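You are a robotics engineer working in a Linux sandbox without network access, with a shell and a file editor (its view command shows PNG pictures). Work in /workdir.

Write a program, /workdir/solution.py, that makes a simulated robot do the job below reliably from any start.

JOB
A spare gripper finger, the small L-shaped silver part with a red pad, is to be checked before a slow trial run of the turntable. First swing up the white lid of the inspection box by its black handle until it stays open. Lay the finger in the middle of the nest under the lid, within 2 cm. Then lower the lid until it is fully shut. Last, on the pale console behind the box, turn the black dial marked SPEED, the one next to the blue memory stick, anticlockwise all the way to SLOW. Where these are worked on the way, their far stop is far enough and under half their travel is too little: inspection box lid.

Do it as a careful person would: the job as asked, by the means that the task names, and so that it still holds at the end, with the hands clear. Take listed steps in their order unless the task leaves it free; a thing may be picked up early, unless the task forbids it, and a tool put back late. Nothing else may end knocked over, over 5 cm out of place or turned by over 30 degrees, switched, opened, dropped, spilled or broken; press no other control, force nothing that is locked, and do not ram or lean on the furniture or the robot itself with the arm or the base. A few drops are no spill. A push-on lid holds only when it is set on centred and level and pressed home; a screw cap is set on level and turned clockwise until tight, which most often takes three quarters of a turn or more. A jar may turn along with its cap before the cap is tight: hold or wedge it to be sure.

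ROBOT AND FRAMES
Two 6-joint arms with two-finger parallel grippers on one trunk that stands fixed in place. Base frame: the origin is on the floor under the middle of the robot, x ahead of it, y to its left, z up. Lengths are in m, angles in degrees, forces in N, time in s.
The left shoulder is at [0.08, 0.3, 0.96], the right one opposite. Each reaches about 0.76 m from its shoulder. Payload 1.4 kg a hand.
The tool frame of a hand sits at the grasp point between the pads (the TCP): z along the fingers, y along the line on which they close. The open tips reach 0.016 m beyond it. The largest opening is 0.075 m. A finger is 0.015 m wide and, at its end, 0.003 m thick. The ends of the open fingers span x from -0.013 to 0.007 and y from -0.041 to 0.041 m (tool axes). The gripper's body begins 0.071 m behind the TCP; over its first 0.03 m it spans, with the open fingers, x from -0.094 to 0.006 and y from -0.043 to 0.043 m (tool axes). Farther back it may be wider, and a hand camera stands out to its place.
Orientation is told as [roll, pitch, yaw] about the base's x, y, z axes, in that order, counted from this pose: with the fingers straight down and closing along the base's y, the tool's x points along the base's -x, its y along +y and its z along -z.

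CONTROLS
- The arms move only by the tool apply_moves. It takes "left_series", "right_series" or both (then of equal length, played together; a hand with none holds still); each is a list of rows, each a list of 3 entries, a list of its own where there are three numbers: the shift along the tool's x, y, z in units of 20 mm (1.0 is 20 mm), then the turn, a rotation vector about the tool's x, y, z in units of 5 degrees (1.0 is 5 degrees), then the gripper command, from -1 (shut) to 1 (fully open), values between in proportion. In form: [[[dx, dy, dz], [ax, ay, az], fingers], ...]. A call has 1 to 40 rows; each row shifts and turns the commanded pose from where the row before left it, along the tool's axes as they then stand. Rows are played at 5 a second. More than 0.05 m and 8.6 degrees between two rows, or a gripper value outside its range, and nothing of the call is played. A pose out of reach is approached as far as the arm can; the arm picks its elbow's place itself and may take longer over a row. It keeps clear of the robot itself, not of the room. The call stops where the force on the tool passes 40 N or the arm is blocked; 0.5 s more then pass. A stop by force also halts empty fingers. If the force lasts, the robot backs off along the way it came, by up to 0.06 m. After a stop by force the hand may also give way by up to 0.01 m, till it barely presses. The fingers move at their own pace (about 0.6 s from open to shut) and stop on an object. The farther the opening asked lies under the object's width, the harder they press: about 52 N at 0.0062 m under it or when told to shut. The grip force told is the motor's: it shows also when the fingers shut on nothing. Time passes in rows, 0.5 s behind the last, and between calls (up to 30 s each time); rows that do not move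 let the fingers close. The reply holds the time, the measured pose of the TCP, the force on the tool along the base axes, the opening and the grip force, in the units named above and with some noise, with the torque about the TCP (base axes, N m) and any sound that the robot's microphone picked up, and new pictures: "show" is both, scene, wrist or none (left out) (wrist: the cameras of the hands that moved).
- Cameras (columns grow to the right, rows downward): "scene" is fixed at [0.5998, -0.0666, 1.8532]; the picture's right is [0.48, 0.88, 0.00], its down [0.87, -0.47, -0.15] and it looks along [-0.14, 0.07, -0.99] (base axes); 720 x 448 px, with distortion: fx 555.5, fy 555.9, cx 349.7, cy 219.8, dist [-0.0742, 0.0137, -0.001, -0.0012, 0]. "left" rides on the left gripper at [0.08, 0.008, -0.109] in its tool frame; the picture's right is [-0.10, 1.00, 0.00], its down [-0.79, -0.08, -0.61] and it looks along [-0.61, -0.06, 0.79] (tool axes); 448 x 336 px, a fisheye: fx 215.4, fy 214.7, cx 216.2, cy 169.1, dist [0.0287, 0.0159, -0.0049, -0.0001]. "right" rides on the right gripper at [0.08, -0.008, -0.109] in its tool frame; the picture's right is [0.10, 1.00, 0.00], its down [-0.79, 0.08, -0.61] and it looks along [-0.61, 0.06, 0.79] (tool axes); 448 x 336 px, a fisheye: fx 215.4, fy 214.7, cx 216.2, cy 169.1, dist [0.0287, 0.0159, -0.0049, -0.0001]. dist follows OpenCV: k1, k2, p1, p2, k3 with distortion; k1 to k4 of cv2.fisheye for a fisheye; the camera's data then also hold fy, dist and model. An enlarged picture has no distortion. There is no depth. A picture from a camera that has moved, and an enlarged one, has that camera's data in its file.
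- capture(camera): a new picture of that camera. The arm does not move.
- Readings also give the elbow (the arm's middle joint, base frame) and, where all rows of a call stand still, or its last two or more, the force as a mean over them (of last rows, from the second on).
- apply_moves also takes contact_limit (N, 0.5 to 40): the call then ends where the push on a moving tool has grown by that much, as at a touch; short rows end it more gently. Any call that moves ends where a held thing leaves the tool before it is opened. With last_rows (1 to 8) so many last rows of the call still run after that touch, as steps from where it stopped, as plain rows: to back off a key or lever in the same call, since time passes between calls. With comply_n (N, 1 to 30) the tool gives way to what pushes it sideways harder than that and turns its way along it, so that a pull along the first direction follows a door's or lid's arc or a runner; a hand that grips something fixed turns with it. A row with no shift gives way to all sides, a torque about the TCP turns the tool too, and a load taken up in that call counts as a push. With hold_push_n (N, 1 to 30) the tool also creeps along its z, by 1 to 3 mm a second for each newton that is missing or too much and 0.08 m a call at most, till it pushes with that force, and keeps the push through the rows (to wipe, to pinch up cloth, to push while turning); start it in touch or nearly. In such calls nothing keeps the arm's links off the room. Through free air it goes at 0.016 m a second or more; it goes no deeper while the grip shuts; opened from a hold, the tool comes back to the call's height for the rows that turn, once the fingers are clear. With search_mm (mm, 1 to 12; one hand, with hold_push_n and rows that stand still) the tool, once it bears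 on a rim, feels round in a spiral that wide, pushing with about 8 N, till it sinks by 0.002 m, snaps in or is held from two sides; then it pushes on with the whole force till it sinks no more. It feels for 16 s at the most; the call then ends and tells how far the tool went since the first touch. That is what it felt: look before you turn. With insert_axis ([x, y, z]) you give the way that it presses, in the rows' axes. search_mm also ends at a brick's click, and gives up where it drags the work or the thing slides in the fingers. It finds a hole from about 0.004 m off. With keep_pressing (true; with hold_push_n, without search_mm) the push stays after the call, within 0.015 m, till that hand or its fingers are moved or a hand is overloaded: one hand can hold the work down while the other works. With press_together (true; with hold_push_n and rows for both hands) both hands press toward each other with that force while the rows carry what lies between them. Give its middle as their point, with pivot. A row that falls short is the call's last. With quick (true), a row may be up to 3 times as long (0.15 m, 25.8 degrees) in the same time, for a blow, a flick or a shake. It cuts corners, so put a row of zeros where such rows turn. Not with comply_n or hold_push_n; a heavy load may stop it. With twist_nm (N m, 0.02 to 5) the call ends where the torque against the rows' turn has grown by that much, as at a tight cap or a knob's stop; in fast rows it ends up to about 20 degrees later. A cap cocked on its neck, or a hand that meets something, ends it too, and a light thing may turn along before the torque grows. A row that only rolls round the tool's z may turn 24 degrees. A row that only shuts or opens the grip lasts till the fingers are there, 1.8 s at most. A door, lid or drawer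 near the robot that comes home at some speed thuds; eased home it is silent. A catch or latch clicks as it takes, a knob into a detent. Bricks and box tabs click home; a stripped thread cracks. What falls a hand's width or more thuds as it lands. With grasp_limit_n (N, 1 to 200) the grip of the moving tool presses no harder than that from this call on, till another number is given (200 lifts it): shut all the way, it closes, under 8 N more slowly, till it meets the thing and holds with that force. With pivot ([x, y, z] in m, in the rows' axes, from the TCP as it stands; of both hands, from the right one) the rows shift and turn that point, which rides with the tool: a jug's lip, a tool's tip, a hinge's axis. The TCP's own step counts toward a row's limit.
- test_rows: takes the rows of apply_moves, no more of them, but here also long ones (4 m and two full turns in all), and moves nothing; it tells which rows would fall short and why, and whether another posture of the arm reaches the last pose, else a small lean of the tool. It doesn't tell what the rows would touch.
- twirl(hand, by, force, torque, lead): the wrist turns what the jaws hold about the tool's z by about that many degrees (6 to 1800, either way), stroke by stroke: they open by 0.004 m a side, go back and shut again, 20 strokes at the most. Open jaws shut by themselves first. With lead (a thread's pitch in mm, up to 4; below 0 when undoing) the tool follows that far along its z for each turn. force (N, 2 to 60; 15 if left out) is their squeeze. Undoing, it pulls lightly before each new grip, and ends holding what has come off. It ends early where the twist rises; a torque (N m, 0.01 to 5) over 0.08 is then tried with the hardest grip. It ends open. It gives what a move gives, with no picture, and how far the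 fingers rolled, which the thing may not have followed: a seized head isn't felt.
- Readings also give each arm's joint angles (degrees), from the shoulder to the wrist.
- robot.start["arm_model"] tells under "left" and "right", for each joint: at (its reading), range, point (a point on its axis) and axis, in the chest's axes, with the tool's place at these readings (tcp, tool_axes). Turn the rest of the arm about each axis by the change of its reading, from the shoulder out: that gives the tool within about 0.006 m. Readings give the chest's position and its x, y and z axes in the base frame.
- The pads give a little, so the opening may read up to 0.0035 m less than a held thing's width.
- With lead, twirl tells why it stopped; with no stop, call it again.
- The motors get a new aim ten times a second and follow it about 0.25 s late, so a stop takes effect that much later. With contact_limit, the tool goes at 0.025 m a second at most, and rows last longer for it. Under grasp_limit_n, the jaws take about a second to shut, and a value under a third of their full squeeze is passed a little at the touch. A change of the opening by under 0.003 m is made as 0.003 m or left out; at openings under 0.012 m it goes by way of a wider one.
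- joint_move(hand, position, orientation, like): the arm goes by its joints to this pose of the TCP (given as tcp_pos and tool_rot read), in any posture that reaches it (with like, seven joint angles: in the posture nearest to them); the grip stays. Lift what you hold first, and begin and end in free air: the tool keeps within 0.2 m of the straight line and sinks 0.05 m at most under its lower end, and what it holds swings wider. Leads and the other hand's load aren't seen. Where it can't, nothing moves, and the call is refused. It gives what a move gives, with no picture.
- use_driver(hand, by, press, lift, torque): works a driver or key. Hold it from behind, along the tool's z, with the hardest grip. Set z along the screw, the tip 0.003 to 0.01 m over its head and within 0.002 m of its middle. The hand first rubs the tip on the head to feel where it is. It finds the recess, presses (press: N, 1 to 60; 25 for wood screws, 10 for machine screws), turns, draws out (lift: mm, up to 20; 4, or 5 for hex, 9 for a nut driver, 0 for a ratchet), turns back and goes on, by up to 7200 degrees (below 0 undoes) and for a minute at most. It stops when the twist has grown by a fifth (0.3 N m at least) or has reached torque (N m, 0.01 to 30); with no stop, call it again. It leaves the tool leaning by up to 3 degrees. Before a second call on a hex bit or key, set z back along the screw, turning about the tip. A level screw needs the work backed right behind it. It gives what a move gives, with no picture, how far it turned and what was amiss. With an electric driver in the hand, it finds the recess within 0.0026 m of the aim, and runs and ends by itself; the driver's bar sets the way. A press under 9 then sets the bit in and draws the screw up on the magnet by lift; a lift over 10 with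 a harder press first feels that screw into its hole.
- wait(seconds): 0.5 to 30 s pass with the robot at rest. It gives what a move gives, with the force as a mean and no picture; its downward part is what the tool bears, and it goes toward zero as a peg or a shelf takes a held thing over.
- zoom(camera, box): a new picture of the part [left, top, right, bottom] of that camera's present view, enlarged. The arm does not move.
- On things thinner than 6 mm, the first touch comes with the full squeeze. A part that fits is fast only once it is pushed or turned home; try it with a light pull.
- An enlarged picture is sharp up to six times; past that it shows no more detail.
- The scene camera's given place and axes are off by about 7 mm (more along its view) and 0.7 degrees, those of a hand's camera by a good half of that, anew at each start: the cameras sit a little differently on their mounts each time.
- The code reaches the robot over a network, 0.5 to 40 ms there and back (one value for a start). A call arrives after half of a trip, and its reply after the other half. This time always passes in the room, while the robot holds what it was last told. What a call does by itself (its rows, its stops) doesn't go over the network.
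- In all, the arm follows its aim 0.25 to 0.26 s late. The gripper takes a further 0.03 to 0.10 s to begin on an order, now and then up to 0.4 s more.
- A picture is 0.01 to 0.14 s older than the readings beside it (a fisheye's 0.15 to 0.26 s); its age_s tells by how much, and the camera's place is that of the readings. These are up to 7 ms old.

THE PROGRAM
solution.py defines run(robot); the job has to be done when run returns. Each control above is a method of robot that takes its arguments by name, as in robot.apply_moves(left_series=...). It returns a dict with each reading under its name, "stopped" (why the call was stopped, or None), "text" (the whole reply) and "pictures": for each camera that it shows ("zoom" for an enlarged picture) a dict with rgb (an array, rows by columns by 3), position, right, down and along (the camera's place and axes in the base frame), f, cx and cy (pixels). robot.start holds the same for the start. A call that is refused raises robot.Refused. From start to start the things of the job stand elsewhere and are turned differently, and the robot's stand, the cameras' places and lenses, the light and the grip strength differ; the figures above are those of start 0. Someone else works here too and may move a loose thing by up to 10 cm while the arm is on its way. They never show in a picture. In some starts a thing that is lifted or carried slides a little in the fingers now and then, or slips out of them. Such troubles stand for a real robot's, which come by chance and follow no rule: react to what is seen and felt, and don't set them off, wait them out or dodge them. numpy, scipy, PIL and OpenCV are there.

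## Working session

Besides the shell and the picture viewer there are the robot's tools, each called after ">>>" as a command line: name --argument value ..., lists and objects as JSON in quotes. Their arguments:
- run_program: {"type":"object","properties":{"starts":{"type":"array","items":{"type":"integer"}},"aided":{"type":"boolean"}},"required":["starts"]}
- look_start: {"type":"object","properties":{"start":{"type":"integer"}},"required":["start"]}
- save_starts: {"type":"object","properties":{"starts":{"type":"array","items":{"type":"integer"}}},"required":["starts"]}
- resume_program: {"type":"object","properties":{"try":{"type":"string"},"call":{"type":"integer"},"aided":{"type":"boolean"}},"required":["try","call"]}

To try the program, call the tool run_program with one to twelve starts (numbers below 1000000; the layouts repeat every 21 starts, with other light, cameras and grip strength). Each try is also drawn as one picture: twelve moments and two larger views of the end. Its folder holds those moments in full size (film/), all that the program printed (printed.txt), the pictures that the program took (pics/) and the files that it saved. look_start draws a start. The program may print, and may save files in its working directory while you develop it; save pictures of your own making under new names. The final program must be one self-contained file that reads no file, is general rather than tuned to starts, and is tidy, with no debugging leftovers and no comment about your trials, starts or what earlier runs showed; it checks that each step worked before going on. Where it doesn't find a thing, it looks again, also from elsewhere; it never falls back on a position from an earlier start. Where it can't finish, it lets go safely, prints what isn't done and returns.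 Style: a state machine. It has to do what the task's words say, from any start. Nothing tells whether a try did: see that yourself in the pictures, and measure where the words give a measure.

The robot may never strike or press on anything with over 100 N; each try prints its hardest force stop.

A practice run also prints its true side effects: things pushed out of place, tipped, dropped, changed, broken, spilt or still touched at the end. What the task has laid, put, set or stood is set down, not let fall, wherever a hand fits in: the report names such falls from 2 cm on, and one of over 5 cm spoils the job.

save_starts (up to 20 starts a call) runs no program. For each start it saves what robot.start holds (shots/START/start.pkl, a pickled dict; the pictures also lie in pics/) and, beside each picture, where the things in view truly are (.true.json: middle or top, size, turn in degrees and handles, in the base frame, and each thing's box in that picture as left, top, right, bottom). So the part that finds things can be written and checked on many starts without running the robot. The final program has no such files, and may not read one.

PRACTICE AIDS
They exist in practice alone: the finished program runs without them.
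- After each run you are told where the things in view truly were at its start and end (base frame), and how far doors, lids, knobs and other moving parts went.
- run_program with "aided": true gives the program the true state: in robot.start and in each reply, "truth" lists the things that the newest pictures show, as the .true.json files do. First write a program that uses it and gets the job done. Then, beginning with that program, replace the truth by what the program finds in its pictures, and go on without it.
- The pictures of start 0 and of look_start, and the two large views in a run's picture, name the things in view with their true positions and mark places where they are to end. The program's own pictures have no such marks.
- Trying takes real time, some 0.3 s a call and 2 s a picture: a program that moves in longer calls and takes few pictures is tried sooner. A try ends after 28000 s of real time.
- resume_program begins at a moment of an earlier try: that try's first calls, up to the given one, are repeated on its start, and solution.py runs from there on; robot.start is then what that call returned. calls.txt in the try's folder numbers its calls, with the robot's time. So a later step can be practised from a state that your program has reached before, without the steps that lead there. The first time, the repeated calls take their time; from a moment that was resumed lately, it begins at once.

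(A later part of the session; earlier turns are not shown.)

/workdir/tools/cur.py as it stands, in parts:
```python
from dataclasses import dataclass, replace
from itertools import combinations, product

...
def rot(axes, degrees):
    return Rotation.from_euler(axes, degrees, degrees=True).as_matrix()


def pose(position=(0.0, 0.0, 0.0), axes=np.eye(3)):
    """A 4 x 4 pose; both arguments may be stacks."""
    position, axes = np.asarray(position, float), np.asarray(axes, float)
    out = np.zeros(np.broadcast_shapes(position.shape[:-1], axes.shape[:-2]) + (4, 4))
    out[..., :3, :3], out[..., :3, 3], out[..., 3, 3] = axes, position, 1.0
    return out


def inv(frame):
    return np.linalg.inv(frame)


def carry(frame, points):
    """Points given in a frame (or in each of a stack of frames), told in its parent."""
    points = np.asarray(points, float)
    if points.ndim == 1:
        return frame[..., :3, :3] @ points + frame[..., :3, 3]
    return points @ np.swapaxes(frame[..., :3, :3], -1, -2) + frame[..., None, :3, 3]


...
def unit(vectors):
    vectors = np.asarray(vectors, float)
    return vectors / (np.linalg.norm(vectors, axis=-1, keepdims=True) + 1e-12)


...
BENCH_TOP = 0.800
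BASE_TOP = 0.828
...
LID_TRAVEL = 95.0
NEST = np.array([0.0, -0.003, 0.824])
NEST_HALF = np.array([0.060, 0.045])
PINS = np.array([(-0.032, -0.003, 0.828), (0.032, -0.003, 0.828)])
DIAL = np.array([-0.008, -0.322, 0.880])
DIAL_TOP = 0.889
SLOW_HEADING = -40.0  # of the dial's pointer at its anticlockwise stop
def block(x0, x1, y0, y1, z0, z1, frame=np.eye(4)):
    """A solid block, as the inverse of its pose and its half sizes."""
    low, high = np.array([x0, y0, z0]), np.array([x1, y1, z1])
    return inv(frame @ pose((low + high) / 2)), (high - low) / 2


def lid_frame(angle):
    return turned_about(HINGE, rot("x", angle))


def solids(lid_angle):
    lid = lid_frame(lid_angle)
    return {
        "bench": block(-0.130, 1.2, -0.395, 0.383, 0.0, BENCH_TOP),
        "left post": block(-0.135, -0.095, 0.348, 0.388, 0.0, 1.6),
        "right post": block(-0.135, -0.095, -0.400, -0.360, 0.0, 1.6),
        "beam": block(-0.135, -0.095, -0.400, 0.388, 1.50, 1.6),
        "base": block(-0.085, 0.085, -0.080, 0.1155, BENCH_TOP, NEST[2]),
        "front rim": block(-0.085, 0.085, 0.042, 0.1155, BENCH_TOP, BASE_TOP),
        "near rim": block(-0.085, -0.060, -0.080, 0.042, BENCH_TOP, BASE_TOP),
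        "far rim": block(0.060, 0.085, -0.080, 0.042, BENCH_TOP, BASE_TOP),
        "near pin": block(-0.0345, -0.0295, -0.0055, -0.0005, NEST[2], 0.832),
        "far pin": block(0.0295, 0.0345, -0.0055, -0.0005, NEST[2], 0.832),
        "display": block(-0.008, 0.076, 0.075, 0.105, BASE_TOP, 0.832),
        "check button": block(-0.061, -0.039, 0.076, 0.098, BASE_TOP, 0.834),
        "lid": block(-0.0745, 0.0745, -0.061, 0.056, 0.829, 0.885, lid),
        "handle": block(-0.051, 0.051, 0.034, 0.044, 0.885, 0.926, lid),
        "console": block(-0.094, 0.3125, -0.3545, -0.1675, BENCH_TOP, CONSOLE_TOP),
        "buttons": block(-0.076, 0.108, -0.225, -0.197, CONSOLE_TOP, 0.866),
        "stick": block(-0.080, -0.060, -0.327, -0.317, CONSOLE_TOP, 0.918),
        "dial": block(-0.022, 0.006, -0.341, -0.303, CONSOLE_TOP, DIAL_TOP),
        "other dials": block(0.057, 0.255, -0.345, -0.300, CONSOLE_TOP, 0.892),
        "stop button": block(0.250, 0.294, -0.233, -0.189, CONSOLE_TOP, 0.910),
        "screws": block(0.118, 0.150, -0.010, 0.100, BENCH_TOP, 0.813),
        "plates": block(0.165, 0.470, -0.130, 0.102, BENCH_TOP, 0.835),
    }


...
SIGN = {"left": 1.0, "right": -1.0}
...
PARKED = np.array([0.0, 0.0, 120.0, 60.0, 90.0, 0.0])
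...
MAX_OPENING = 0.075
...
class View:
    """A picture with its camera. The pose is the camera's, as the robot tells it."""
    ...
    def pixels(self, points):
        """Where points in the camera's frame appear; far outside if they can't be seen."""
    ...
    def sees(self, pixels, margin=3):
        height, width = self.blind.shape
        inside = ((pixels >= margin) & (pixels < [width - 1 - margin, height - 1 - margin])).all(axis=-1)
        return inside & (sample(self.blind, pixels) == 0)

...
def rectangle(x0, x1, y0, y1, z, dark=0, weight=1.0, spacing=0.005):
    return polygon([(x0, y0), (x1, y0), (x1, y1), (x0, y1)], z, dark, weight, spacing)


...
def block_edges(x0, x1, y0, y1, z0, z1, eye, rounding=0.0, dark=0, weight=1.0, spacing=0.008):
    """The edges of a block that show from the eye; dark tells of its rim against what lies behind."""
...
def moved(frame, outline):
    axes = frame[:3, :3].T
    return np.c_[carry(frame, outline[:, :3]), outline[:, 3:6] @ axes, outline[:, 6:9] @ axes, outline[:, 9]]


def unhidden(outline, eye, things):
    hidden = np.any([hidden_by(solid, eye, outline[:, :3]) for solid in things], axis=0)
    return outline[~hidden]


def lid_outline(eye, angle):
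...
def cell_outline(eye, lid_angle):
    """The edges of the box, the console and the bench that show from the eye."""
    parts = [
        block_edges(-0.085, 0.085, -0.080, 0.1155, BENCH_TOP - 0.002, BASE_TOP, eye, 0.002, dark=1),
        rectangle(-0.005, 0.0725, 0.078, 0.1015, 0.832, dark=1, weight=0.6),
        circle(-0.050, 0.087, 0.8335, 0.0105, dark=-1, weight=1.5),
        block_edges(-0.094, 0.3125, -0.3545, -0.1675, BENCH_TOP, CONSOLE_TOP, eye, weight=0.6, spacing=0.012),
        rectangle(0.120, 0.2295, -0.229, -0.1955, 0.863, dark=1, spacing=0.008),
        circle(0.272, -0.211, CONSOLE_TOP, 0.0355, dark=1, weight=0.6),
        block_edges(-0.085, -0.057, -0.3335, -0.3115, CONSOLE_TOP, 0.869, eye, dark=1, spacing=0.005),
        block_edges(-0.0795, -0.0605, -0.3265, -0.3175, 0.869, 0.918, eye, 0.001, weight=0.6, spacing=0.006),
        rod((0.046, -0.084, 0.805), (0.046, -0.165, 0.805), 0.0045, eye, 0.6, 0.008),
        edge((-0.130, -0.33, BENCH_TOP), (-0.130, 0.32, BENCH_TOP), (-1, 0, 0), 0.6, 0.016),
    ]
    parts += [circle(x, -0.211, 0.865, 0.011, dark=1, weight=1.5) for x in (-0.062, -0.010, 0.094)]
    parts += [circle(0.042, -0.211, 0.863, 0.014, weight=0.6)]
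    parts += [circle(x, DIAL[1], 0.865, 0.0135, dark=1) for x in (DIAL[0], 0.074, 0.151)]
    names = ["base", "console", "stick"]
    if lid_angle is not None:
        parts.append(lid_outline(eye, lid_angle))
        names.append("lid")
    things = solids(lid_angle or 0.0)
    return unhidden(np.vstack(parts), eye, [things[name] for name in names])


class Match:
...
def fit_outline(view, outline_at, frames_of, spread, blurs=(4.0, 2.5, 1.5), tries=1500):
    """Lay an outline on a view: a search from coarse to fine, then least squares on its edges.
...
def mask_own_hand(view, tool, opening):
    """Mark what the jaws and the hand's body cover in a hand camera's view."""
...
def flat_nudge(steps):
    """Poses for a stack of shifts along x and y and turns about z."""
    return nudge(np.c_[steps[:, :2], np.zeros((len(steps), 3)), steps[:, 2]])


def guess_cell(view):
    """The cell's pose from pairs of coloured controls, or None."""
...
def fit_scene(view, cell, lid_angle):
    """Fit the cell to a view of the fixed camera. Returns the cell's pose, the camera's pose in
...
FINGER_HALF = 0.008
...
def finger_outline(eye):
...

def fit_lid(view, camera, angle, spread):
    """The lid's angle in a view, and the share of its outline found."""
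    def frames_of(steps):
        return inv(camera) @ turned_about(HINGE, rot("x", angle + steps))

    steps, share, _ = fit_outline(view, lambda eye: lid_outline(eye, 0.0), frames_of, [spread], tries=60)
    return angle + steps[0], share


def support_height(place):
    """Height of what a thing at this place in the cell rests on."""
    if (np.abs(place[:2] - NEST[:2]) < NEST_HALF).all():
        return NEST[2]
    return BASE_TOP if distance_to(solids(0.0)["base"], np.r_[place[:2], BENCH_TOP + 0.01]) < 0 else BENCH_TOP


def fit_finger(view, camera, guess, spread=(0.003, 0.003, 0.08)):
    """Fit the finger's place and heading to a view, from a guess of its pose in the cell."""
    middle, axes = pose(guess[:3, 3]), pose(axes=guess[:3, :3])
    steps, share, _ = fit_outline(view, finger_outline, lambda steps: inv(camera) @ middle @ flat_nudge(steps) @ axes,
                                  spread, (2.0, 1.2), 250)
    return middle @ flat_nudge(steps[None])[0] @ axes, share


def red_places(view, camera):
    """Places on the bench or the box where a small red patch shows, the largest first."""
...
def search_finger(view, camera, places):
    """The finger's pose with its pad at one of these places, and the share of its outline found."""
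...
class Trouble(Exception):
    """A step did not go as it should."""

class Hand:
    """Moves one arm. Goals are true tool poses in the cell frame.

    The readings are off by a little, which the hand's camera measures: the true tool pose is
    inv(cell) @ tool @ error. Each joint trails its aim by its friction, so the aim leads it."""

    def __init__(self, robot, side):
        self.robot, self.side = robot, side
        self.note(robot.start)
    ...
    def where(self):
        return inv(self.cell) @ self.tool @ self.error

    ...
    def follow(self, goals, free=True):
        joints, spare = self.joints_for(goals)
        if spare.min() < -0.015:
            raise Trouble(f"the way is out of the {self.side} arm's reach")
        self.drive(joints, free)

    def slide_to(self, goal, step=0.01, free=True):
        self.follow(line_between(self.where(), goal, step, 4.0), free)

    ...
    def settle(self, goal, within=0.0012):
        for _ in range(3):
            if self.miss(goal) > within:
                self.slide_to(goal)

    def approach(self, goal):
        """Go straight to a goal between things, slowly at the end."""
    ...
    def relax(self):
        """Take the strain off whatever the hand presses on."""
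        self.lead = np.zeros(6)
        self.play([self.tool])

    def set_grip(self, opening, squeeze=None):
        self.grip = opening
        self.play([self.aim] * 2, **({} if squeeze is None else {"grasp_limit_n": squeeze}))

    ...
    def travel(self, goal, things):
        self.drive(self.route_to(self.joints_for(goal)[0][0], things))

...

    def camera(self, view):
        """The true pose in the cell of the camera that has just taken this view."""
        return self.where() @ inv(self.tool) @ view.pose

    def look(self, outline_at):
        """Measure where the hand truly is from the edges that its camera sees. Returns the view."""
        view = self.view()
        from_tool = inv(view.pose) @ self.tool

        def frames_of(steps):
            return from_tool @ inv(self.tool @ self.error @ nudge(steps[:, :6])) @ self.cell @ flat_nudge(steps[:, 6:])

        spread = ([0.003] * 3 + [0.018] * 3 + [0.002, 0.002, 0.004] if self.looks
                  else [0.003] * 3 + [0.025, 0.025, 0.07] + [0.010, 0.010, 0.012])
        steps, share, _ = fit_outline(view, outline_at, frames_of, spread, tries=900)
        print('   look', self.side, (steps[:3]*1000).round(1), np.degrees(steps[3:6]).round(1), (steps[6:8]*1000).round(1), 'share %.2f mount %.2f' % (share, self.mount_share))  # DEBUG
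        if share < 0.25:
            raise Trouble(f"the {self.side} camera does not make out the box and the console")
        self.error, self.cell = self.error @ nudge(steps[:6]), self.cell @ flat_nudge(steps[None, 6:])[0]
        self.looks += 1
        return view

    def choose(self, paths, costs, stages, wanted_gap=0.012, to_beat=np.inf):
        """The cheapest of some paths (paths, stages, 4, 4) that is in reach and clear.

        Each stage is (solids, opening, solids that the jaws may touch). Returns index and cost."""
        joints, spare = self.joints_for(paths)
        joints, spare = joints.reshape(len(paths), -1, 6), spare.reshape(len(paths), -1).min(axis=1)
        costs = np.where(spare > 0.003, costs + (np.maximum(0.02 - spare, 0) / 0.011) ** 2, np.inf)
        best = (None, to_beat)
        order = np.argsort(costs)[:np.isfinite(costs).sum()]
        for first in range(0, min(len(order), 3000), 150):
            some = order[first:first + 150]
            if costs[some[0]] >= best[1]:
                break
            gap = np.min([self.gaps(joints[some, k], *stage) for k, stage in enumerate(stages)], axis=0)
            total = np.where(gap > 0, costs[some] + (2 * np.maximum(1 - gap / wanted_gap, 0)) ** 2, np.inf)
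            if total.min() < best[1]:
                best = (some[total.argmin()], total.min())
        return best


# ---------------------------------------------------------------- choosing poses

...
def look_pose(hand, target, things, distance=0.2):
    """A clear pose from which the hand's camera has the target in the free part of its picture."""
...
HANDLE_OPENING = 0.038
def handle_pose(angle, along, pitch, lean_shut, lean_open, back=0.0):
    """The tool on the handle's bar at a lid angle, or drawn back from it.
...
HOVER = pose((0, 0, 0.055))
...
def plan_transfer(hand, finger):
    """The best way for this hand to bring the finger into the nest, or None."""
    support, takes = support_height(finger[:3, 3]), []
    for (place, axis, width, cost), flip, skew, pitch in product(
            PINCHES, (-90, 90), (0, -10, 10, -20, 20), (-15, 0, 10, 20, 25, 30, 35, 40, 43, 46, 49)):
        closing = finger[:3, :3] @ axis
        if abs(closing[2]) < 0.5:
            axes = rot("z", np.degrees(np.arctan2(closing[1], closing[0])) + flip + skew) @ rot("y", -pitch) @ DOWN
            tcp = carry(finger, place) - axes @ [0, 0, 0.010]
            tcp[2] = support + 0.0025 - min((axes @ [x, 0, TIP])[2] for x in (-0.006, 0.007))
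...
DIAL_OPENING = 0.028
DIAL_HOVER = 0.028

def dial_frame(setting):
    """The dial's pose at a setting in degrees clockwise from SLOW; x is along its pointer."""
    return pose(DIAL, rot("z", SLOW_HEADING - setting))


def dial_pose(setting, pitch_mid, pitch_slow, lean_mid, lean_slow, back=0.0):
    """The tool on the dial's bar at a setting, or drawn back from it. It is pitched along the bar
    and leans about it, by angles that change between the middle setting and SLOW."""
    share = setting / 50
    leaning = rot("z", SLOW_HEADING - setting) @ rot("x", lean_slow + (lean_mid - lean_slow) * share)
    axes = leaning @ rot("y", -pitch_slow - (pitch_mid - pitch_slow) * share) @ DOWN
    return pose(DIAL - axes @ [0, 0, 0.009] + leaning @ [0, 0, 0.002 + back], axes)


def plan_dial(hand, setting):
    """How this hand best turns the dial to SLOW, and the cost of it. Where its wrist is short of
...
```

```bash
cd /workdir && timeout 60 python - <<'EOF'
p='/workdir/src/b_cell.py';s=open(p).read()
s=s.replace("NEST = np.array([0.0, -0.003, 0.824])","NEST = np.array([0.0, -0.004, 0.824])")
s=s.replace("(-0.032, -0.003, 0.828), (0.032, -0.003, 0.828)","(-0.032, -0.004, 0.828), (0.032, -0.004, 0.828)")
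s=s.replace("-0.0055, -0.0005","-0.0065, -0.0015").replace("0.042, 0.1155","0.041, 0.1155").replace("-0.080, 0.042,","-0.080, 0.041,")
open(p,'w').write(s)
p='/workdir/src/d_vision.py';s=open(p).read()
s=s.replace('''        names.append("lid")
''','''        parts.append(rectangle(-0.060, 0.060, -0.049, 0.041, BASE_TOP, dark=-1)[:None if lid_angle > 45 else 0])
        names.append("lid")
''')
s=s.replace('''    names = ["base", "console", "stick"]
    if lid_angle is not None:
        parts.append(lid_outline(eye, lid_angle))
        parts.append(rectangle(-0.060, 0.060, -0.049, 0.041, BASE_TOP, dark=-1)[:None if lid_angle > 45 else 0])
        names.append("lid")
    things = solids(lid_angle or 0.0)
    return unhidden(np.vstack(parts), eye, [things[name] for name in names])
''','''    parts.append(lid_outline(eye, lid_angle))
    if lid_angle > 45:
        parts.append(rectangle(-0.060, 0.060, -0.049, 0.041, BASE_TOP, dark=-1))
    things = solids(lid_angle)
    return unhidden(np.vstack(parts), eye, [things[name] for name in ("base", "console", "stick", "lid")])
''')
open(p,'w').write(s)
p='/workdir/src/a_geom.py';s=open(p).read()
s=s.replace("from dataclasses import dataclass, replace\n","from collections import Counter\nfrom dataclasses import dataclass\nfrom enum import Enum\n")
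open(p,'w').write(s)
p='/workdir/src/e_find.py';s=open(p).read()
a=s.index('def fit_lid');b=s.index('def support_height')
s=s[:a]+'''def fit_lid(view, camera, expected):
    """The lid's angle in a view, or None. Other angles are tried if it isn't as expected."""
    def fit_near(angle):
        steps, share, _ = fit_outline(view, lambda eye: lid_outline(eye, 0.0),
                                      lambda steps: inv(camera) @ lid_frame(angle + steps), [5.0], tries=60)
        return share, float(np.clip(angle + steps[0], 0, LID_TRAVEL))

    share, angle = fit_near(expected)
    if share < 0.3:
        share, angle = max([(share, angle)] + [fit_near(other) for other in np.linspace(0, LID_TRAVEL, 8)])
    note('   lid %.1f share %.2f' % (angle, share))  # DEBUG
    return angle if share > 0.2 else None


def dial_frame(setting):
    """The dial's pose at a setting in degrees clockwise from SLOW; x is along its pointer."""
    return pose(DIAL, rot("z", SLOW_HEADING - setting))


def dial_outline(eye):
    top = DIAL_TOP - DIAL[2]
    return np.vstack([block_edges(-0.01875, 0.01875, -0.00425, 0.00425, -0.011, top, eye, 0.001, dark=1, spacing=0.002),
                      rectangle(0.004, 0.0175, -0.00115, 0.00115, top, dark=-1, weight=2.0, spacing=0.002)])


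def fit_dial(view, camera):
    """The dial's setting in a view, or None."""
    def fit_near(setting):
        frame = inv(camera) @ dial_frame(setting)
        steps, share, _ = fit_outline(view, dial_outline, lambda steps: frame @ flat_nudge(steps),
                                      [0.002, 0.002, 0.15], (3.0, 1.5), 200)
        return share, setting - np.degrees(steps[2])

    share, setting = max(fit_near(setting) for setting in (0, 25, 50, 75, 100))
    note('   dial %.1f share %.2f' % (setting, share))  # DEBUG
    return setting if share > 0.2 else None


'''+s[b:]
open(p,'w').write(s)
p='/workdir/src/g_plans.py';s=open(p).read()
a=s.index('def dial_frame');b=s.index('def dial_pose')
s=s[:a]+s[b:]
s=s.replace('''    return best


def carry_path''','''    return best, np.inf if best is None else best.cost


def carry_path''').replace('"""The best way for this hand to bring the finger into the nest, or None."""','"""The best way for this hand to bring the finger into the nest, and the cost of it."""')
open(p,'w').write(s)
p='/workdir/src/f_hand.py';s=open(p).read()
s=s.replace("        print('   look'","        keep('look', self.side, view, self.tool, self.error, self.cell, steps, share, self.opening)  # DEBUG\n        note('   look'")
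s=s.replace('''    def camera(self, view):''','''    def zoom(self, view, target, size):
        tile = zoom_on(self.robot, self.side, view, self.camera(view), target, size)
        mask_own_hand(tile, self.tool, self.opening)
        return tile

    def camera(self, view):''')
s=s.replace('''class Hand:''','''def zoom_on(robot, name, view, camera, target, size):
    """A new, enlarged picture of that much of the cell around the target."""
    seen = carry(inv(camera), target)
    whole = np.array(view.blind.shape[::-1])
    half = np.minimum(size / 2 * view.focal[0] / np.linalg.norm(seen) * whole / whole[1], whole / 2)
    middle = np.clip(view.pixels(seen), half, whole - half)
    box = np.rint(np.r_[middle - half, middle + half]).astype(int).tolist()
    tile = View(robot.zoom(camera=name, box=box)["pictures"]["zoom"])
    tile.pose = view.pose
    return tile


class Hand:''')
open(p,'w').write(s)
EOF
cat > src/h_job.py <<'EOF'
# ---------------------------------------------------------------- the job


class State(Enum):
    SURVEY = "find the inspection box and the console"
    OPEN_LID = "swing the lid open"
    FIND_FINGER = "find the spare finger"
    TAKE_FINGER = "pick up the finger"
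    LAY_FINGER = "lay the finger in the nest"
    SHUT_LID = "shut the lid"
    TURN_DIAL = "turn the SPEED dial to SLOW"
    CLEAR = "take the hands clear"
    DONE = "done"


FINGER_SHARE = 0.33
SEARCH_PLACES = np.array([(x, y, BENCH_TOP) for x in np.arange(-0.12, 0.30, 0.02) for y in np.arange(-0.04, 0.38, 0.02)])


class Job:
    """Each state has a method of its name, which checks its own work and returns the next state."""

    def __init__(self, robot):
        self.robot = robot
        self.hands = [Hand(robot, side) for side in SIGN]
        self.scene, self.scene_camera = View(robot.start["pictures"]["scene"]), None
        self.lid, self.finger = 0.0, None
        self.carrier, self.transfer, self.below = None, None, 0.0

    def things(self):
        things = solids(self.lid)
        if self.finger is not None:
            things["finger"] = block(-0.028, 0.028, -0.015, 0.015, -FINGER_HALF, FINGER_HALF, self.finger)
        return things

    def outline(self, eye):
        return cell_outline(eye, self.lid)

    def park(self, but=None):
        for hand in self.hands:
            if hand is not but:
                hand.park(self.things())

    def best_hand(self, planner):
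        """The hand that does a step best. The other one is taken out of its way."""
        hand = min(self.hands, key=lambda hand: planner(hand)[1])
        self.park(but=hand)
        return hand

    def plan(self, hand, planner):
        plan, _ = planner(hand)
        note('  plan', hand.side, _, plan if isinstance(plan, np.ndarray) else plan and (plan.width, plan.opening, desc(plan.take), desc(plan.lay)))  # DEBUG
        if plan is None:
            raise Trouble("it is out of reach")
        return plan

    def sight(self, hand, target, distance):
        """Bring the hand's camera over the target and measure the hand there. Returns the view."""
        hand.grip = MAX_OPENING
        hand.travel(look_pose(hand, target, self.things(), distance), self.things())
        return hand.look(self.outline)

    def survey(self):
        guess = guess_cell(self.scene)
        cell, camera, share = (None, None, 0.0) if guess is None else fit_scene(self.scene, guess, self.lid)
        note('  scene share %.2f' % share)  # DEBUG
        if share < 0.25:
            raise Trouble("the box and the console are not in view")
        self.scene_camera = camera
        for hand in self.hands:
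            hand.cell = cell
        return State.OPEN_LID

    def measure_lid(self, hand, view):
        angle = fit_lid(view, hand.camera(view), self.lid)
        if angle is None:
            raise Trouble("the lid is not in view")
        self.lid = angle

    def swing_lid(self, goal):
        hand = self.best_hand(plan_handle)
        self.measure_lid(hand, self.sight(hand, carry(lid_frame(self.lid), [0.0, 0.0, 0.865]), 0.24))
        hold = self.plan(hand, plan_handle)
        hand.grip = HANDLE_OPENING
        hand.travel(handle_pose(self.lid, *hold, 0.05), self.things())
        hand.look(self.outline)
        hand.approach(handle_pose(self.lid, *hold))
        hand.set_grip(0.0, 18)
        log(hand, 'handle')  # DEBUG
        if not 0.006 < hand.opening < 0.018:
            raise Trouble("the jaws missed the handle")
        way = np.sign(goal - LID_TRAVEL / 2)
        angles = np.r_[np.arange(self.lid, goal - 10 * way, 4 * way), goal + way * np.arange(-10, 5.1, 1.5)]
        hand.follow(handle_pose(angles[way * (angles - self.lid) > 0, None], *hold), free=False)
        log(hand, 'swung')  # DEBUG
        self.lid = goal
        hand.relax()
        hand.set_grip(HANDLE_OPENING)
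        hand.slide_to(handle_pose(goal, *hold, 0.055))
        self.measure_lid(hand, hand.look(self.outline))

    def open_lid(self):
        self.swing_lid(LID_TRAVEL)
        if self.lid < LID_TRAVEL - 8:
            raise Trouble(f"the lid stays at {self.lid:.0f} degrees")
        return State.FIND_FINGER

    def shut_lid(self):
        self.swing_lid(0.0)
        if self.lid > 1.5:
            raise Trouble(f"the lid stays {self.lid:.0f} degrees open")
        return State.TURN_DIAL

    def search(self, view, camera, zoom, near):
        """Go through enlarged parts of a view, from a likely place outward, for the finger's pose."""
        places = SEARCH_PLACES[np.argsort(np.linalg.norm(SEARCH_PLACES - near, axis=1))]
        places = places[view.sees(view.pixels(carry(inv(camera), places)))]
        while len(places):
            tile = zoom(places[0], 0.21)
            finger, share = search_finger(tile, camera, red_places(tile, camera)[:4])
            keep('tile', tile, camera, finger, share)  # DEBUG
            note('   tile', places[0].round(2), 'share %.2f' % share, None if finger is None else desc_finger(finger))  # DEBUG
            if share > FINGER_SHARE:
                return finger
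            places = places[1:][~tile.sees(tile.pixels(carry(inv(camera), places[1:])), 50)]
        return None

    def search_with_hand(self, hand, view, near):
        return self.search(view, hand.camera(view), lambda place, size: hand.zoom(view, place, size), near)

    def find_finger(self):
        near = np.array([0.06, 0.2, BENCH_TOP]) if self.finger is None else self.finger[:3, 3]
        self.park()
        self.finger = self.search(self.scene, self.scene_camera, lambda place, size: zoom_on(
            self.robot, "scene", self.scene, self.scene_camera, place, size), near)
        for target in (near, (0.0, 0.06, BENCH_TOP), (-0.04, 0.26, BENCH_TOP), (0.16, 0.24, BENCH_TOP)):
            if self.finger is None:
                self.finger = self.search_with_hand(self.hands[0], self.sight(self.hands[0], np.array(target), 0.22), target)
        if self.finger is None:
            raise Trouble("it is nowhere in view")
        return State.SHUT_LID if np.linalg.norm(self.finger[:2, 3] - NEST[:2]) < 0.013 else State.TAKE_FINGER

    def finger_still_there(self, hand, view):
        """Look closely where the finger was seen, and bring its pose up to date."""
        tile = hand.zoom(view, self.finger[:3, 3], 0.11)
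        finger, share = fit_finger(tile, hand.camera(view), self.finger)
        keep('close', tile, hand.camera(view), finger, share)  # DEBUG
        note('   close share %.2f' % share, desc_finger(finger))  # DEBUG
        if share > FINGER_SHARE:
            self.finger = finger
        return share > FINGER_SHARE

    def take_finger(self):
        def planner(hand):
            return plan_transfer(hand, self.finger)

        hand = self.best_hand(planner)
        view = self.sight(hand, (2 * self.finger[:3, 3] + NEST) / 3, 0.22)
        if not self.finger_still_there(hand, view):
            raise Trouble("the finger is no longer where it was")
        transfer = self.plan(hand, planner)
        hand.grip = transfer.opening
        hand.travel(HOVER @ transfer.take, self.things())
        before = self.finger
        view = hand.look(lambda eye: np.vstack([self.outline(eye), moved(before, finger_outline(carry(inv(before), eye)))]))
        if not self.finger_still_there(hand, view):
            raise Trouble("the finger is no longer where it was")
        transfer.take = self.finger @ inv(before) @ transfer.take
        hand.approach(transfer.take)
        log(hand, 'at finger')  # DEBUG
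        keep('bottom', hand.view(), hand.tool, hand.where(), self.finger)  # DEBUG
        hand.set_grip(0.0, 30)
        log(hand, 'gripped')  # DEBUG
        if abs(hand.opening - transfer.width) > 0.005:
            raise Trouble("the jaws missed the finger")
        self.carrier, self.transfer = hand, transfer
        self.below = hand.where()[2, 3] - support_height(self.finger[:3, 3])
        return State.LAY_FINGER

    def lay_finger(self):
        hand, transfer = self.carrier, self.transfer
        lay = transfer.lay @ inv(transfer.take) @ hand.where()
        path = carry_path(hand.where(), lay, self.below)
        hand.slide_to(path[0])
        log(hand, 'lifted')  # DEBUG
        hand.follow(path[1:])
        log(hand, 'carried')  # DEBUG
        self.finger = transfer.lay @ inv(transfer.take) @ self.finger
        if abs(hand.opening - transfer.width) > 0.007:
            raise Trouble("the finger slipped out of the jaws")
        hand.look(self.outline)
        hand.settle(path[-1])
        hand.slide_to(pose((0, 0, -0.003)) @ lay, 0.004, free=False)
        log(hand, 'down')  # DEBUG
        hand.set_grip(min(hand.opening + 0.012, MAX_OPENING))
        self.carrier = None
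        hand.slide_to(HOVER @ hand.where())
        return State.FIND_FINGER

    def measure_dial(self, hand, view):
        tile = hand.zoom(view, DIAL, 0.08)
        keep('dial', tile, hand.camera(view))  # DEBUG
        setting = fit_dial(tile, hand.camera(view))
        if setting is None:
            raise Trouble("the dial is not in view")
        return setting

    def turn_dial(self):
        hand = self.best_hand(lambda hand: plan_dial(hand, 50))
        setting = self.measure_dial(hand, self.sight(hand, DIAL, 0.2))
        start, *hold = self.plan(hand, lambda hand: plan_dial(hand, max(setting, 0)))
        hand.grip = DIAL_OPENING
        hand.travel(dial_pose(start, *hold, DIAL_HOVER), self.things())
        hand.look(self.outline)
        hand.approach(dial_pose(start, *hold))
        log(hand, 'at dial')  # DEBUG
        hand.set_grip(0.0, 15)
        log(hand, 'gripped')  # DEBUG
        if not 0.004 < hand.opening < 0.02:
            raise Trouble("the jaws missed the dial")
        hand.follow(dial_pose(np.linspace(start, -8, 20)[1:, None], *hold), free=False)
        log(hand, 'turned')  # DEBUG
        hand.relax()
        hand.set_grip(DIAL_OPENING)
        hand.slide_to(dial_pose(0, *hold, DIAL_HOVER))
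        setting = self.measure_dial(hand, self.sight(hand, DIAL, 0.2))
        if setting > 3:
            raise Trouble(f"the dial stays {setting:.0f} degrees short of SLOW")
        return State.CLEAR

    def clear(self):
        self.park()
        return State.DONE

    def let_go(self):
        """Set down what is carried, open the jaws and draw the hands back."""
        for hand in self.hands:
            if hand.cell is None or np.abs(hand.joints - PARKED).max() < 3:
                continue
            if hand is self.carrier and hand.opening > 0.006:
                down = hand.where()
                down[2, 3] = support_height(down[:3, 3]) + self.below
                hand.slide_to(down, 0.004, free=False)
            if hand.grip == 0:
                hand.set_grip(min(hand.opening + 0.018, MAX_OPENING))
            self.carrier = None
            here = hand.where()
            hand.slide_to(pose(0.03 * unit([0, 0, 1] - here[:3, 2])) @ here)


RETRY = {State.TAKE_FINGER: State.FIND_FINGER, State.LAY_FINGER: State.FIND_FINGER}
ATTEMPTS = 5


def run(robot):
    job, state, failures = Job(robot), State.SURVEY, Counter()
    while state is not State.DONE:
        note(state.name, job.hands[0].reply['clock'], job.hands[1].reply['clock'])  # DEBUG
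        try:
            state = getattr(job, state.name.lower())()
        except (Trouble, robot.Refused) as trouble:
            print(f"Could not {state.value}: {trouble}")
            failures[state] += 1
            job.let_go()
            if failures[state] == ATTEMPTS:
                job.park()
                break
            state = RETRY.get(state, state)
    dump()  # DEBUG
EOF
cat > tools/debug.py <<'EOF'

import pickle, copy
KEPT=[];LINES=[]
def note(*a): LINES.append(' '.join(str(x) for x in a))
def keep(*a):
    b=[]
    for x in a:
        if isinstance(x,View):
            x=dict(x.__dict__,_slopes={})
        b.append(x)
    KEPT.append(b)
def unkeep(d):
    v=View.__new__(View);v.__dict__.update(d);v._slopes={};return v
def dump():
    pickle.dump(KEPT,open('kept.pkl','wb'));open('log.txt','w').write('\n'.join(LINES)+'\n')
def desc(T):
    R=T[:3,:3];return 'hd %.0f pitch %.0f'%(np.degrees(np.arctan2(-R[0,1],R[1,1])),np.degrees(np.arcsin(-R[2,0])))
def desc_finger(F): return '%s yaw %.0f up %.0f'%((F[:3,3]*1000).round(1),np.degrees(np.arctan2(F[1,0],F[0,0])),F[2,2])
def log(h,tag):
    W=h.where();r=h.reply
    note('  ',tag,'t',r.get('clock'),'at',(W[:3,3]*1000).round(1),desc(W),'aim-tool',((h.aim-h.tool)[:3,3]*1000).round(0),'F',r[h.side+'_ft_force'],'T',r[h.side+'_wrist_torque'],'open',h.opening,'gf',r[h.side+'_grasp_force'],[l for l in r['text'].split('\n') if 'sound' in l or 'heard' in l])
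_run=run
def run(robot):
    try: _run(robot)
    except Exception:
        import traceback;note(traceback.format_exc());raise
    finally: dump()
EOF
cat > tools/build.sh <<'EOF'
cd /workdir; cat src/[a-z]_*.py > tools/main.py; cat tools/main.py tools/debug.py > tools/dev.py; cat tools/dev.py tools/exp_hand.py > tools/cur.py
EOF
sh tools/build.sh; cp tools/dev.py solution.py; timeout 20 python -c "import solution"
```

```text
(no output)
```

>>> run_program --starts '[4]'

```text
start 4: the program ran to its end; ended at 199 s after 79 calls; force stops 0; side effects: none; picture: runs/012_start4/film.png
truly, at the start (base frame, m): inspection box lid middle [0.59, 0.066, 0.874], turned to -0.0 degrees (shut 0.0, open 95.0); gripper finger middle [0.592, 0.317, 0.808], turned -90.0 degrees; speed dial middle [0.582, -0.256, 0.872], turned to 50.0 degrees (shut 0.0, open 100.0); check button middle [0.54, 0.153, 0.831], slid to -0.0 (shut 0.0, open 0.003); memory stick middle [0.52, -0.256, 0.89], turned -180.0 degrees; save button middle [0.528, -0.145, 0.863], slid to -0.0 (shut 0.0, open 0.003); reset button middle [0.58, -0.145, 0.863], slid to -0.0 (shut 0.0, open 0.003); direction dial middle [0.664, -0.256, 0.872], turned to 0.0 degrees (shut 0.0, open 90.0); home button middle [0.632, -0.145, 0.863], slid to -0.0 (shut 0.0, open 0.003); socket screw middle [0.722, 0.145, 0.805], turned 68.0 degrees; socket screw middle [0.728, 0.078, 0.805], turned -112.0 degrees; start button middle [0.684, -0.145, 0.863], slid to -0.0 (shut 0.0, open 0.003); mode dial middle [0.741, -0.256, 0.872], turned to 0.0 degrees (shut 0.0, open 90.0)
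truly, at the end (base frame, m): inspection box lid middle [0.59, 0.066, 0.874], turned to -0.0 degrees (shut 0.0, open 95.0); gripper finger middle [0.593, 0.069, 0.832], turned -160.0 degrees; inspection box nest top [0.59, 0.063, 0.824], turned -180.0 degrees; speed dial middle [0.582, -0.256, 0.872], turned to -0.0 degrees (shut 0.0, open 100.0); memory stick middle [0.52, -0.256, 0.89], turned -180.0 degrees; save button middle [0.528, -0.145, 0.863], slid to -0.0 (shut 0.0, open 0.003); check button middle [0.54, 0.153, 0.831], slid to -0.0 (shut 0.0, open 0.003); reset button middle [0.58, -0.145, 0.863], slid to -0.0 (shut 0.0, open 0.003); home button middle [0.632, -0.145, 0.863], slid to -0.0 (shut 0.0, open 0.003); direction dial middle [0.664, -0.256, 0.872], turned to 0.0 degrees (shut 0.0, open 90.0); start button middle [0.684, -0.145, 0.863], slid to -0.0 (shut 0.0, open 0.003)
truly, parts that move: inspection box lid turns from 0 (shut) to 95 (open) degrees: -0 at the start, -0 to 95 on the way, -0 at the end; speed dial turns from 0 (shut) to 100 (open) degrees: 50 at the start, -0 to 50 on the way, -0 at the end; check button slides from 0 (shut) to 3 (open) mm: -0 at the start, -0 to -0 on the way, -0 at the end; save button slides from 0 (shut) to 3 (open) mm: -0 at the start, -0 to -0 on the way, -0 at the end; reset button slides from 0 (shut) to 3 (open) mm: -0 at the start, -0 to -0 on the way, -0 at the end; direction dial turns from 0 (shut) to 90 (open) degrees: 0 at the start, 0 to 0 on the way, 0 at the end; home button slides from 0 (shut) to 3 (open) mm: -0 at the start, -0 to -0 on the way, -0 at the end; start button slides from 0 (shut) to 3 (open) mm: -0 at the start, -0 to -0 on the way, -0 at the end
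```

```bash
cd /workdir && cat runs/012_start4/log.txt runs/012_start4/printed.txt
```

```text
SURVEY 0.0 0.0
  scene share 0.49
OPEN_LID 0.0 0.0
   look right [-0.2 -0.8  1. ] [ 0.9 -1.  -3.3] [-3.5  4.5] share 0.38 mount 0.44
   lid 0.0 share 0.36
  plan right 3.0076120629106806 [-8.0e-03  7.5e+01  2.0e+01 -5.0e+01]
   look right [ 1.3 -0.6 -0. ] [ 0.5  0.3 -0.2] [0.2 0.4] share 0.35 mount 0.44
   handle t 31.6 at [ -6.7  35.6 915.6] hd -0 pitch 65 aim-tool [-1. -0. -8.] F [-3.0, -3.4, 0.8] T [-0.23, 0.0, -0.21] open 0.01 gf 21.3 []
   swung t 38.8 at [  -8.3 -157.2  933.5] hd -0 pitch 32 aim-tool [ -1. -10. -17.] F [-1.0, 1.9, 6.7] T [-0.06, 1.08, -0.53] open 0.0103 gf 22.9 []
   look right [-1.2  2.5 -0.9] [-1.  -0.4 -0.1] [ 0.3 -0.3] share 0.32 mount 0.44
   lid 95.0 share 0.29
FIND_FINGER 6.8 43.7
   tile [0.06 0.2  0.8 ] share 0.46 [  1.  250.1 808. ] yaw 0 up 1
TAKE_FINGER 6.8 54.6
   look left [-1.4 -0.4 -2.1] [-0.3 -0.7 -2.9] [-5.2  5.8] share 0.47 mount 0.44
   close share 0.39 [  2.8 252.5 808. ] yaw 1 up 1
  plan left 2.0615999600033192 (0.03, 0.052, 'hd 1 pitch 40', 'hd -70 pitch 40')
   look left [-0.4 -0.3 -2.3] [0.5 0.2 0.2] [0.5 0.2] share 0.35 mount 0.44
   close share 0.45 [  3.5 252.6 808. ] yaw 1 up 1
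   at finger t 79.6 at [-25.9 252.8 818.9] hd 1 pitch 40 aim-tool [-1.  2. -5.] F [-4.6, -0.4, 0.7] T [-0.01, -0.05, -0.05] open 0.052 gf 0.0 []
   gripped t 82.7 at [-24.1 253.1 819.8] hd 1 pitch 40 aim-tool [-3.  2. -6.] F [-0.3, -0.4, 1.4] T [0.0, 0.08, 0.02] open 0.0295 gf 28.5 []
LAY_FINGER 82.7 54.6
   lifted t 83.8 at [-26.5 253.9 831. ] hd 1 pitch 40 aim-tool [3. 2. 8.] F [-0.5, -1.3, -3.8] T [-0.01, -0.01, -0.01] open 0.0295 gf 28.6 []
   carried t 88.5 at [ -7.4  28.7 862.7] hd -70 pitch 40 aim-tool [-2. -2. -6.] F [-1.6, 1.3, -0.8] T [0.04, 0.02, 0.05] open 0.0295 gf 28.5 []
   look left [ 2.2 -0.5  2.6] [-0.3  0.8  0.5] [0.2 0.1] share 0.39 mount 0.44
   down t 94.2 at [ -6.8  23.5 845. ] hd -70 pitch 41 aim-tool [ -5.   2. -13.] F [1.6, 0.1, 2.2] T [0.0, 0.07, -0.04] open 0.0295 gf 29.0 []
FIND_FINGER 97.3 54.6
   tile [0.  0.  0.8] share 0.43 [  2.8   1.6 832. ] yaw -70 up 1
SHUT_LID 101.6 54.6
   look right [-1.2 -1.8 -0.5] [ 0.  -0.4  0.5] [0.2 1. ] share 0.40 mount 0.44
   lid 94.9 share 0.40
  plan right 3.1936435012194213 [-8.0e-03  7.5e+01  1.0e+01 -5.0e+01]
   look right [0.7 1.2 0.9] [-0.2  0.3 -0.2] [-0.3 -0.7] share 0.29 mount 0.44
   handle t 129.0 at [  -6.3 -155.   936.6] hd 1 pitch 38 aim-tool [-1. -0. -8.] F [-3.9, -1.3, 3.2] T [0.01, 0.19, -0.04] open 0.01 gf 17.9 []
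   swung t 136.2 at [ -6.4  41.4 916.2] hd -1 pitch 70 aim-tool [ -3.   4. -15.] F [-7.1, -9.4, 1.5] T [0.14, 0.0, 0.27] open 0.01 gf 18.4 ['heard: thud']
   look right [ 1.9 -0.9  0.8] [ 0.7  0.5 -0.9] [-0.1  0.5] share 0.31 mount 0.44
   lid 0.0 share 0.25
TURN_DIAL 101.6 141.2
   look right [-3.8 -1.2 -5.3] [-0.   0.1  1.1] [-0.4 -1.2] share 0.40 mount 0.44
   dial 48.0 share 0.40
  plan right 1.1471530723621557 [48.03782356 25.         30.         10.         -5.        ]
   look right [1.9 0.8 1.2] [-0.9  0.1  0.1] [-0.5 -0.5] share 0.37 mount 0.44
   at dial t 171.4 at [ -10.2 -318.6  890.8] hd -88 pitch 25 aim-tool [-1. -1. -6.] F [-5.2, -1.1, -0.3] T [-0.02, -0.02, 0.0] open 0.027 gf 0.0 []
   gripped t 173.5 at [  -9.2 -318.8  890.7] hd -88 pitch 25 aim-tool [-2. -1. -6.] F [-5.0, -0.1, 0.4] T [-0.07, 0.28, -0.1] open 0.0115 gf 25.4 []
   turned t 178.0 at [ -11.5 -315.6  891.1] hd -35 pitch 30 aim-tool [ 1. -1.  4.] F [3.6, 1.3, 0.8] T [0.36, -0.22, -0.38] open 0.011 gf 22.6 ['heard: click']
   look right [-0.3 -2.6 -1.1] [0.8 0.3 0.1] [-0.3  0.7] share 0.38 mount 0.44
   dial -0.8 share 0.39
CLEAR 101.6 188.1
```

View /workdir/runs/012_start4/film.png

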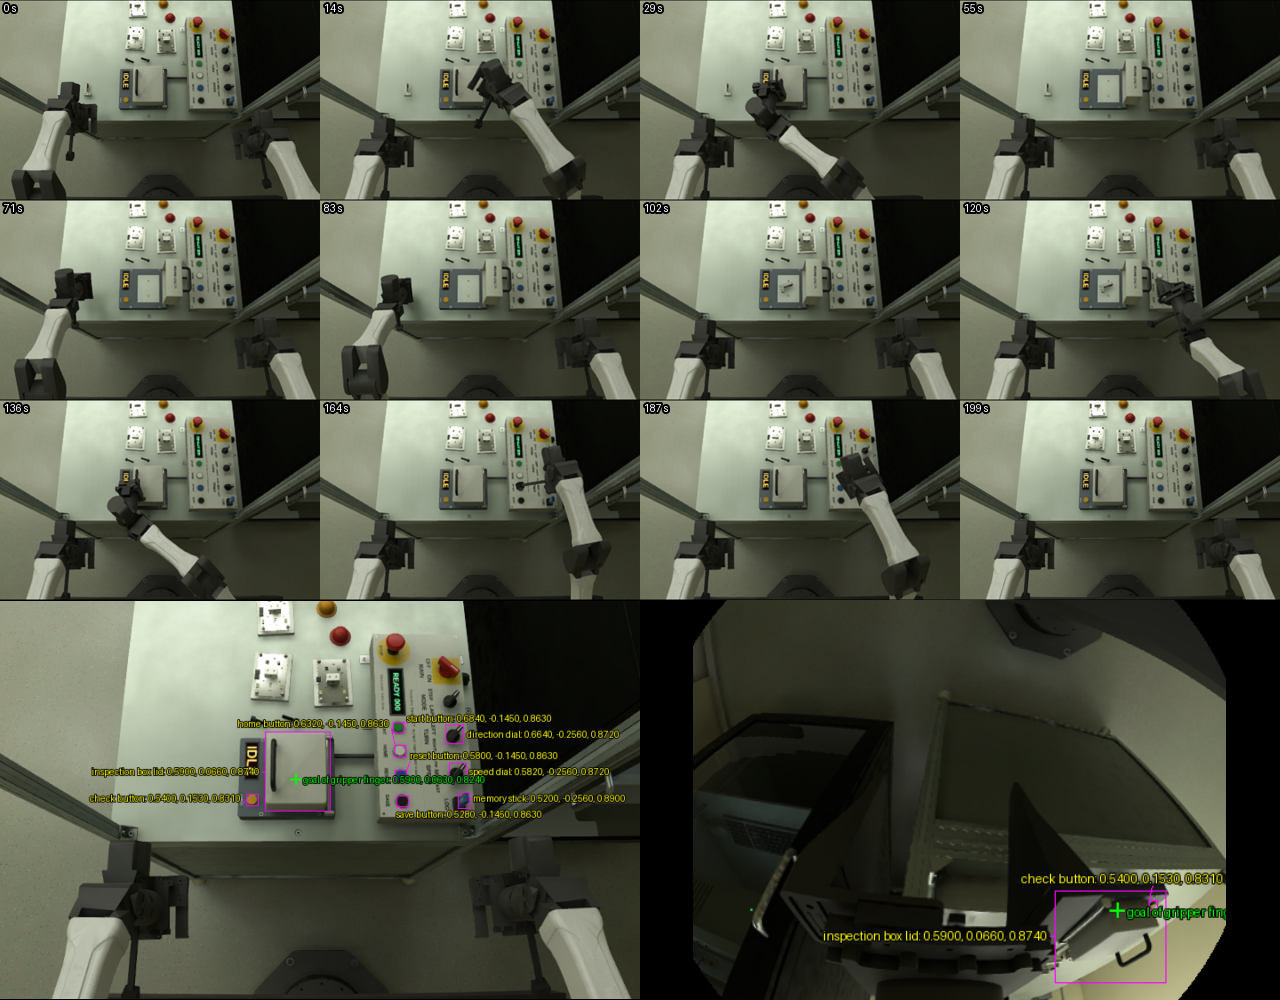

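```bash
cd /workdir && timeout 60 python - <<'EOF'
p='/workdir/src/h_job.py';s=open(p).read()
s=s.replace("angles = np.r_[np.arange(self.lid, goal - 10 * way, 4 * way), goal + way * np.arange(-10, 5.1, 1.5)]",
"angles = goal - way * np.r_[np.arange(92, 19, -4), np.arange(17, 6, -2), np.arange(6, -3.6, -0.5)]")
s=s.replace("np.linspace(start, -8, 20)","np.linspace(start, -6, 20)")
open(p,'w').write(s)
EOF
sh tools/build.sh; cp tools/dev.py solution.py; timeout 20 python -c "import solution"
```

```text
(no output)
```

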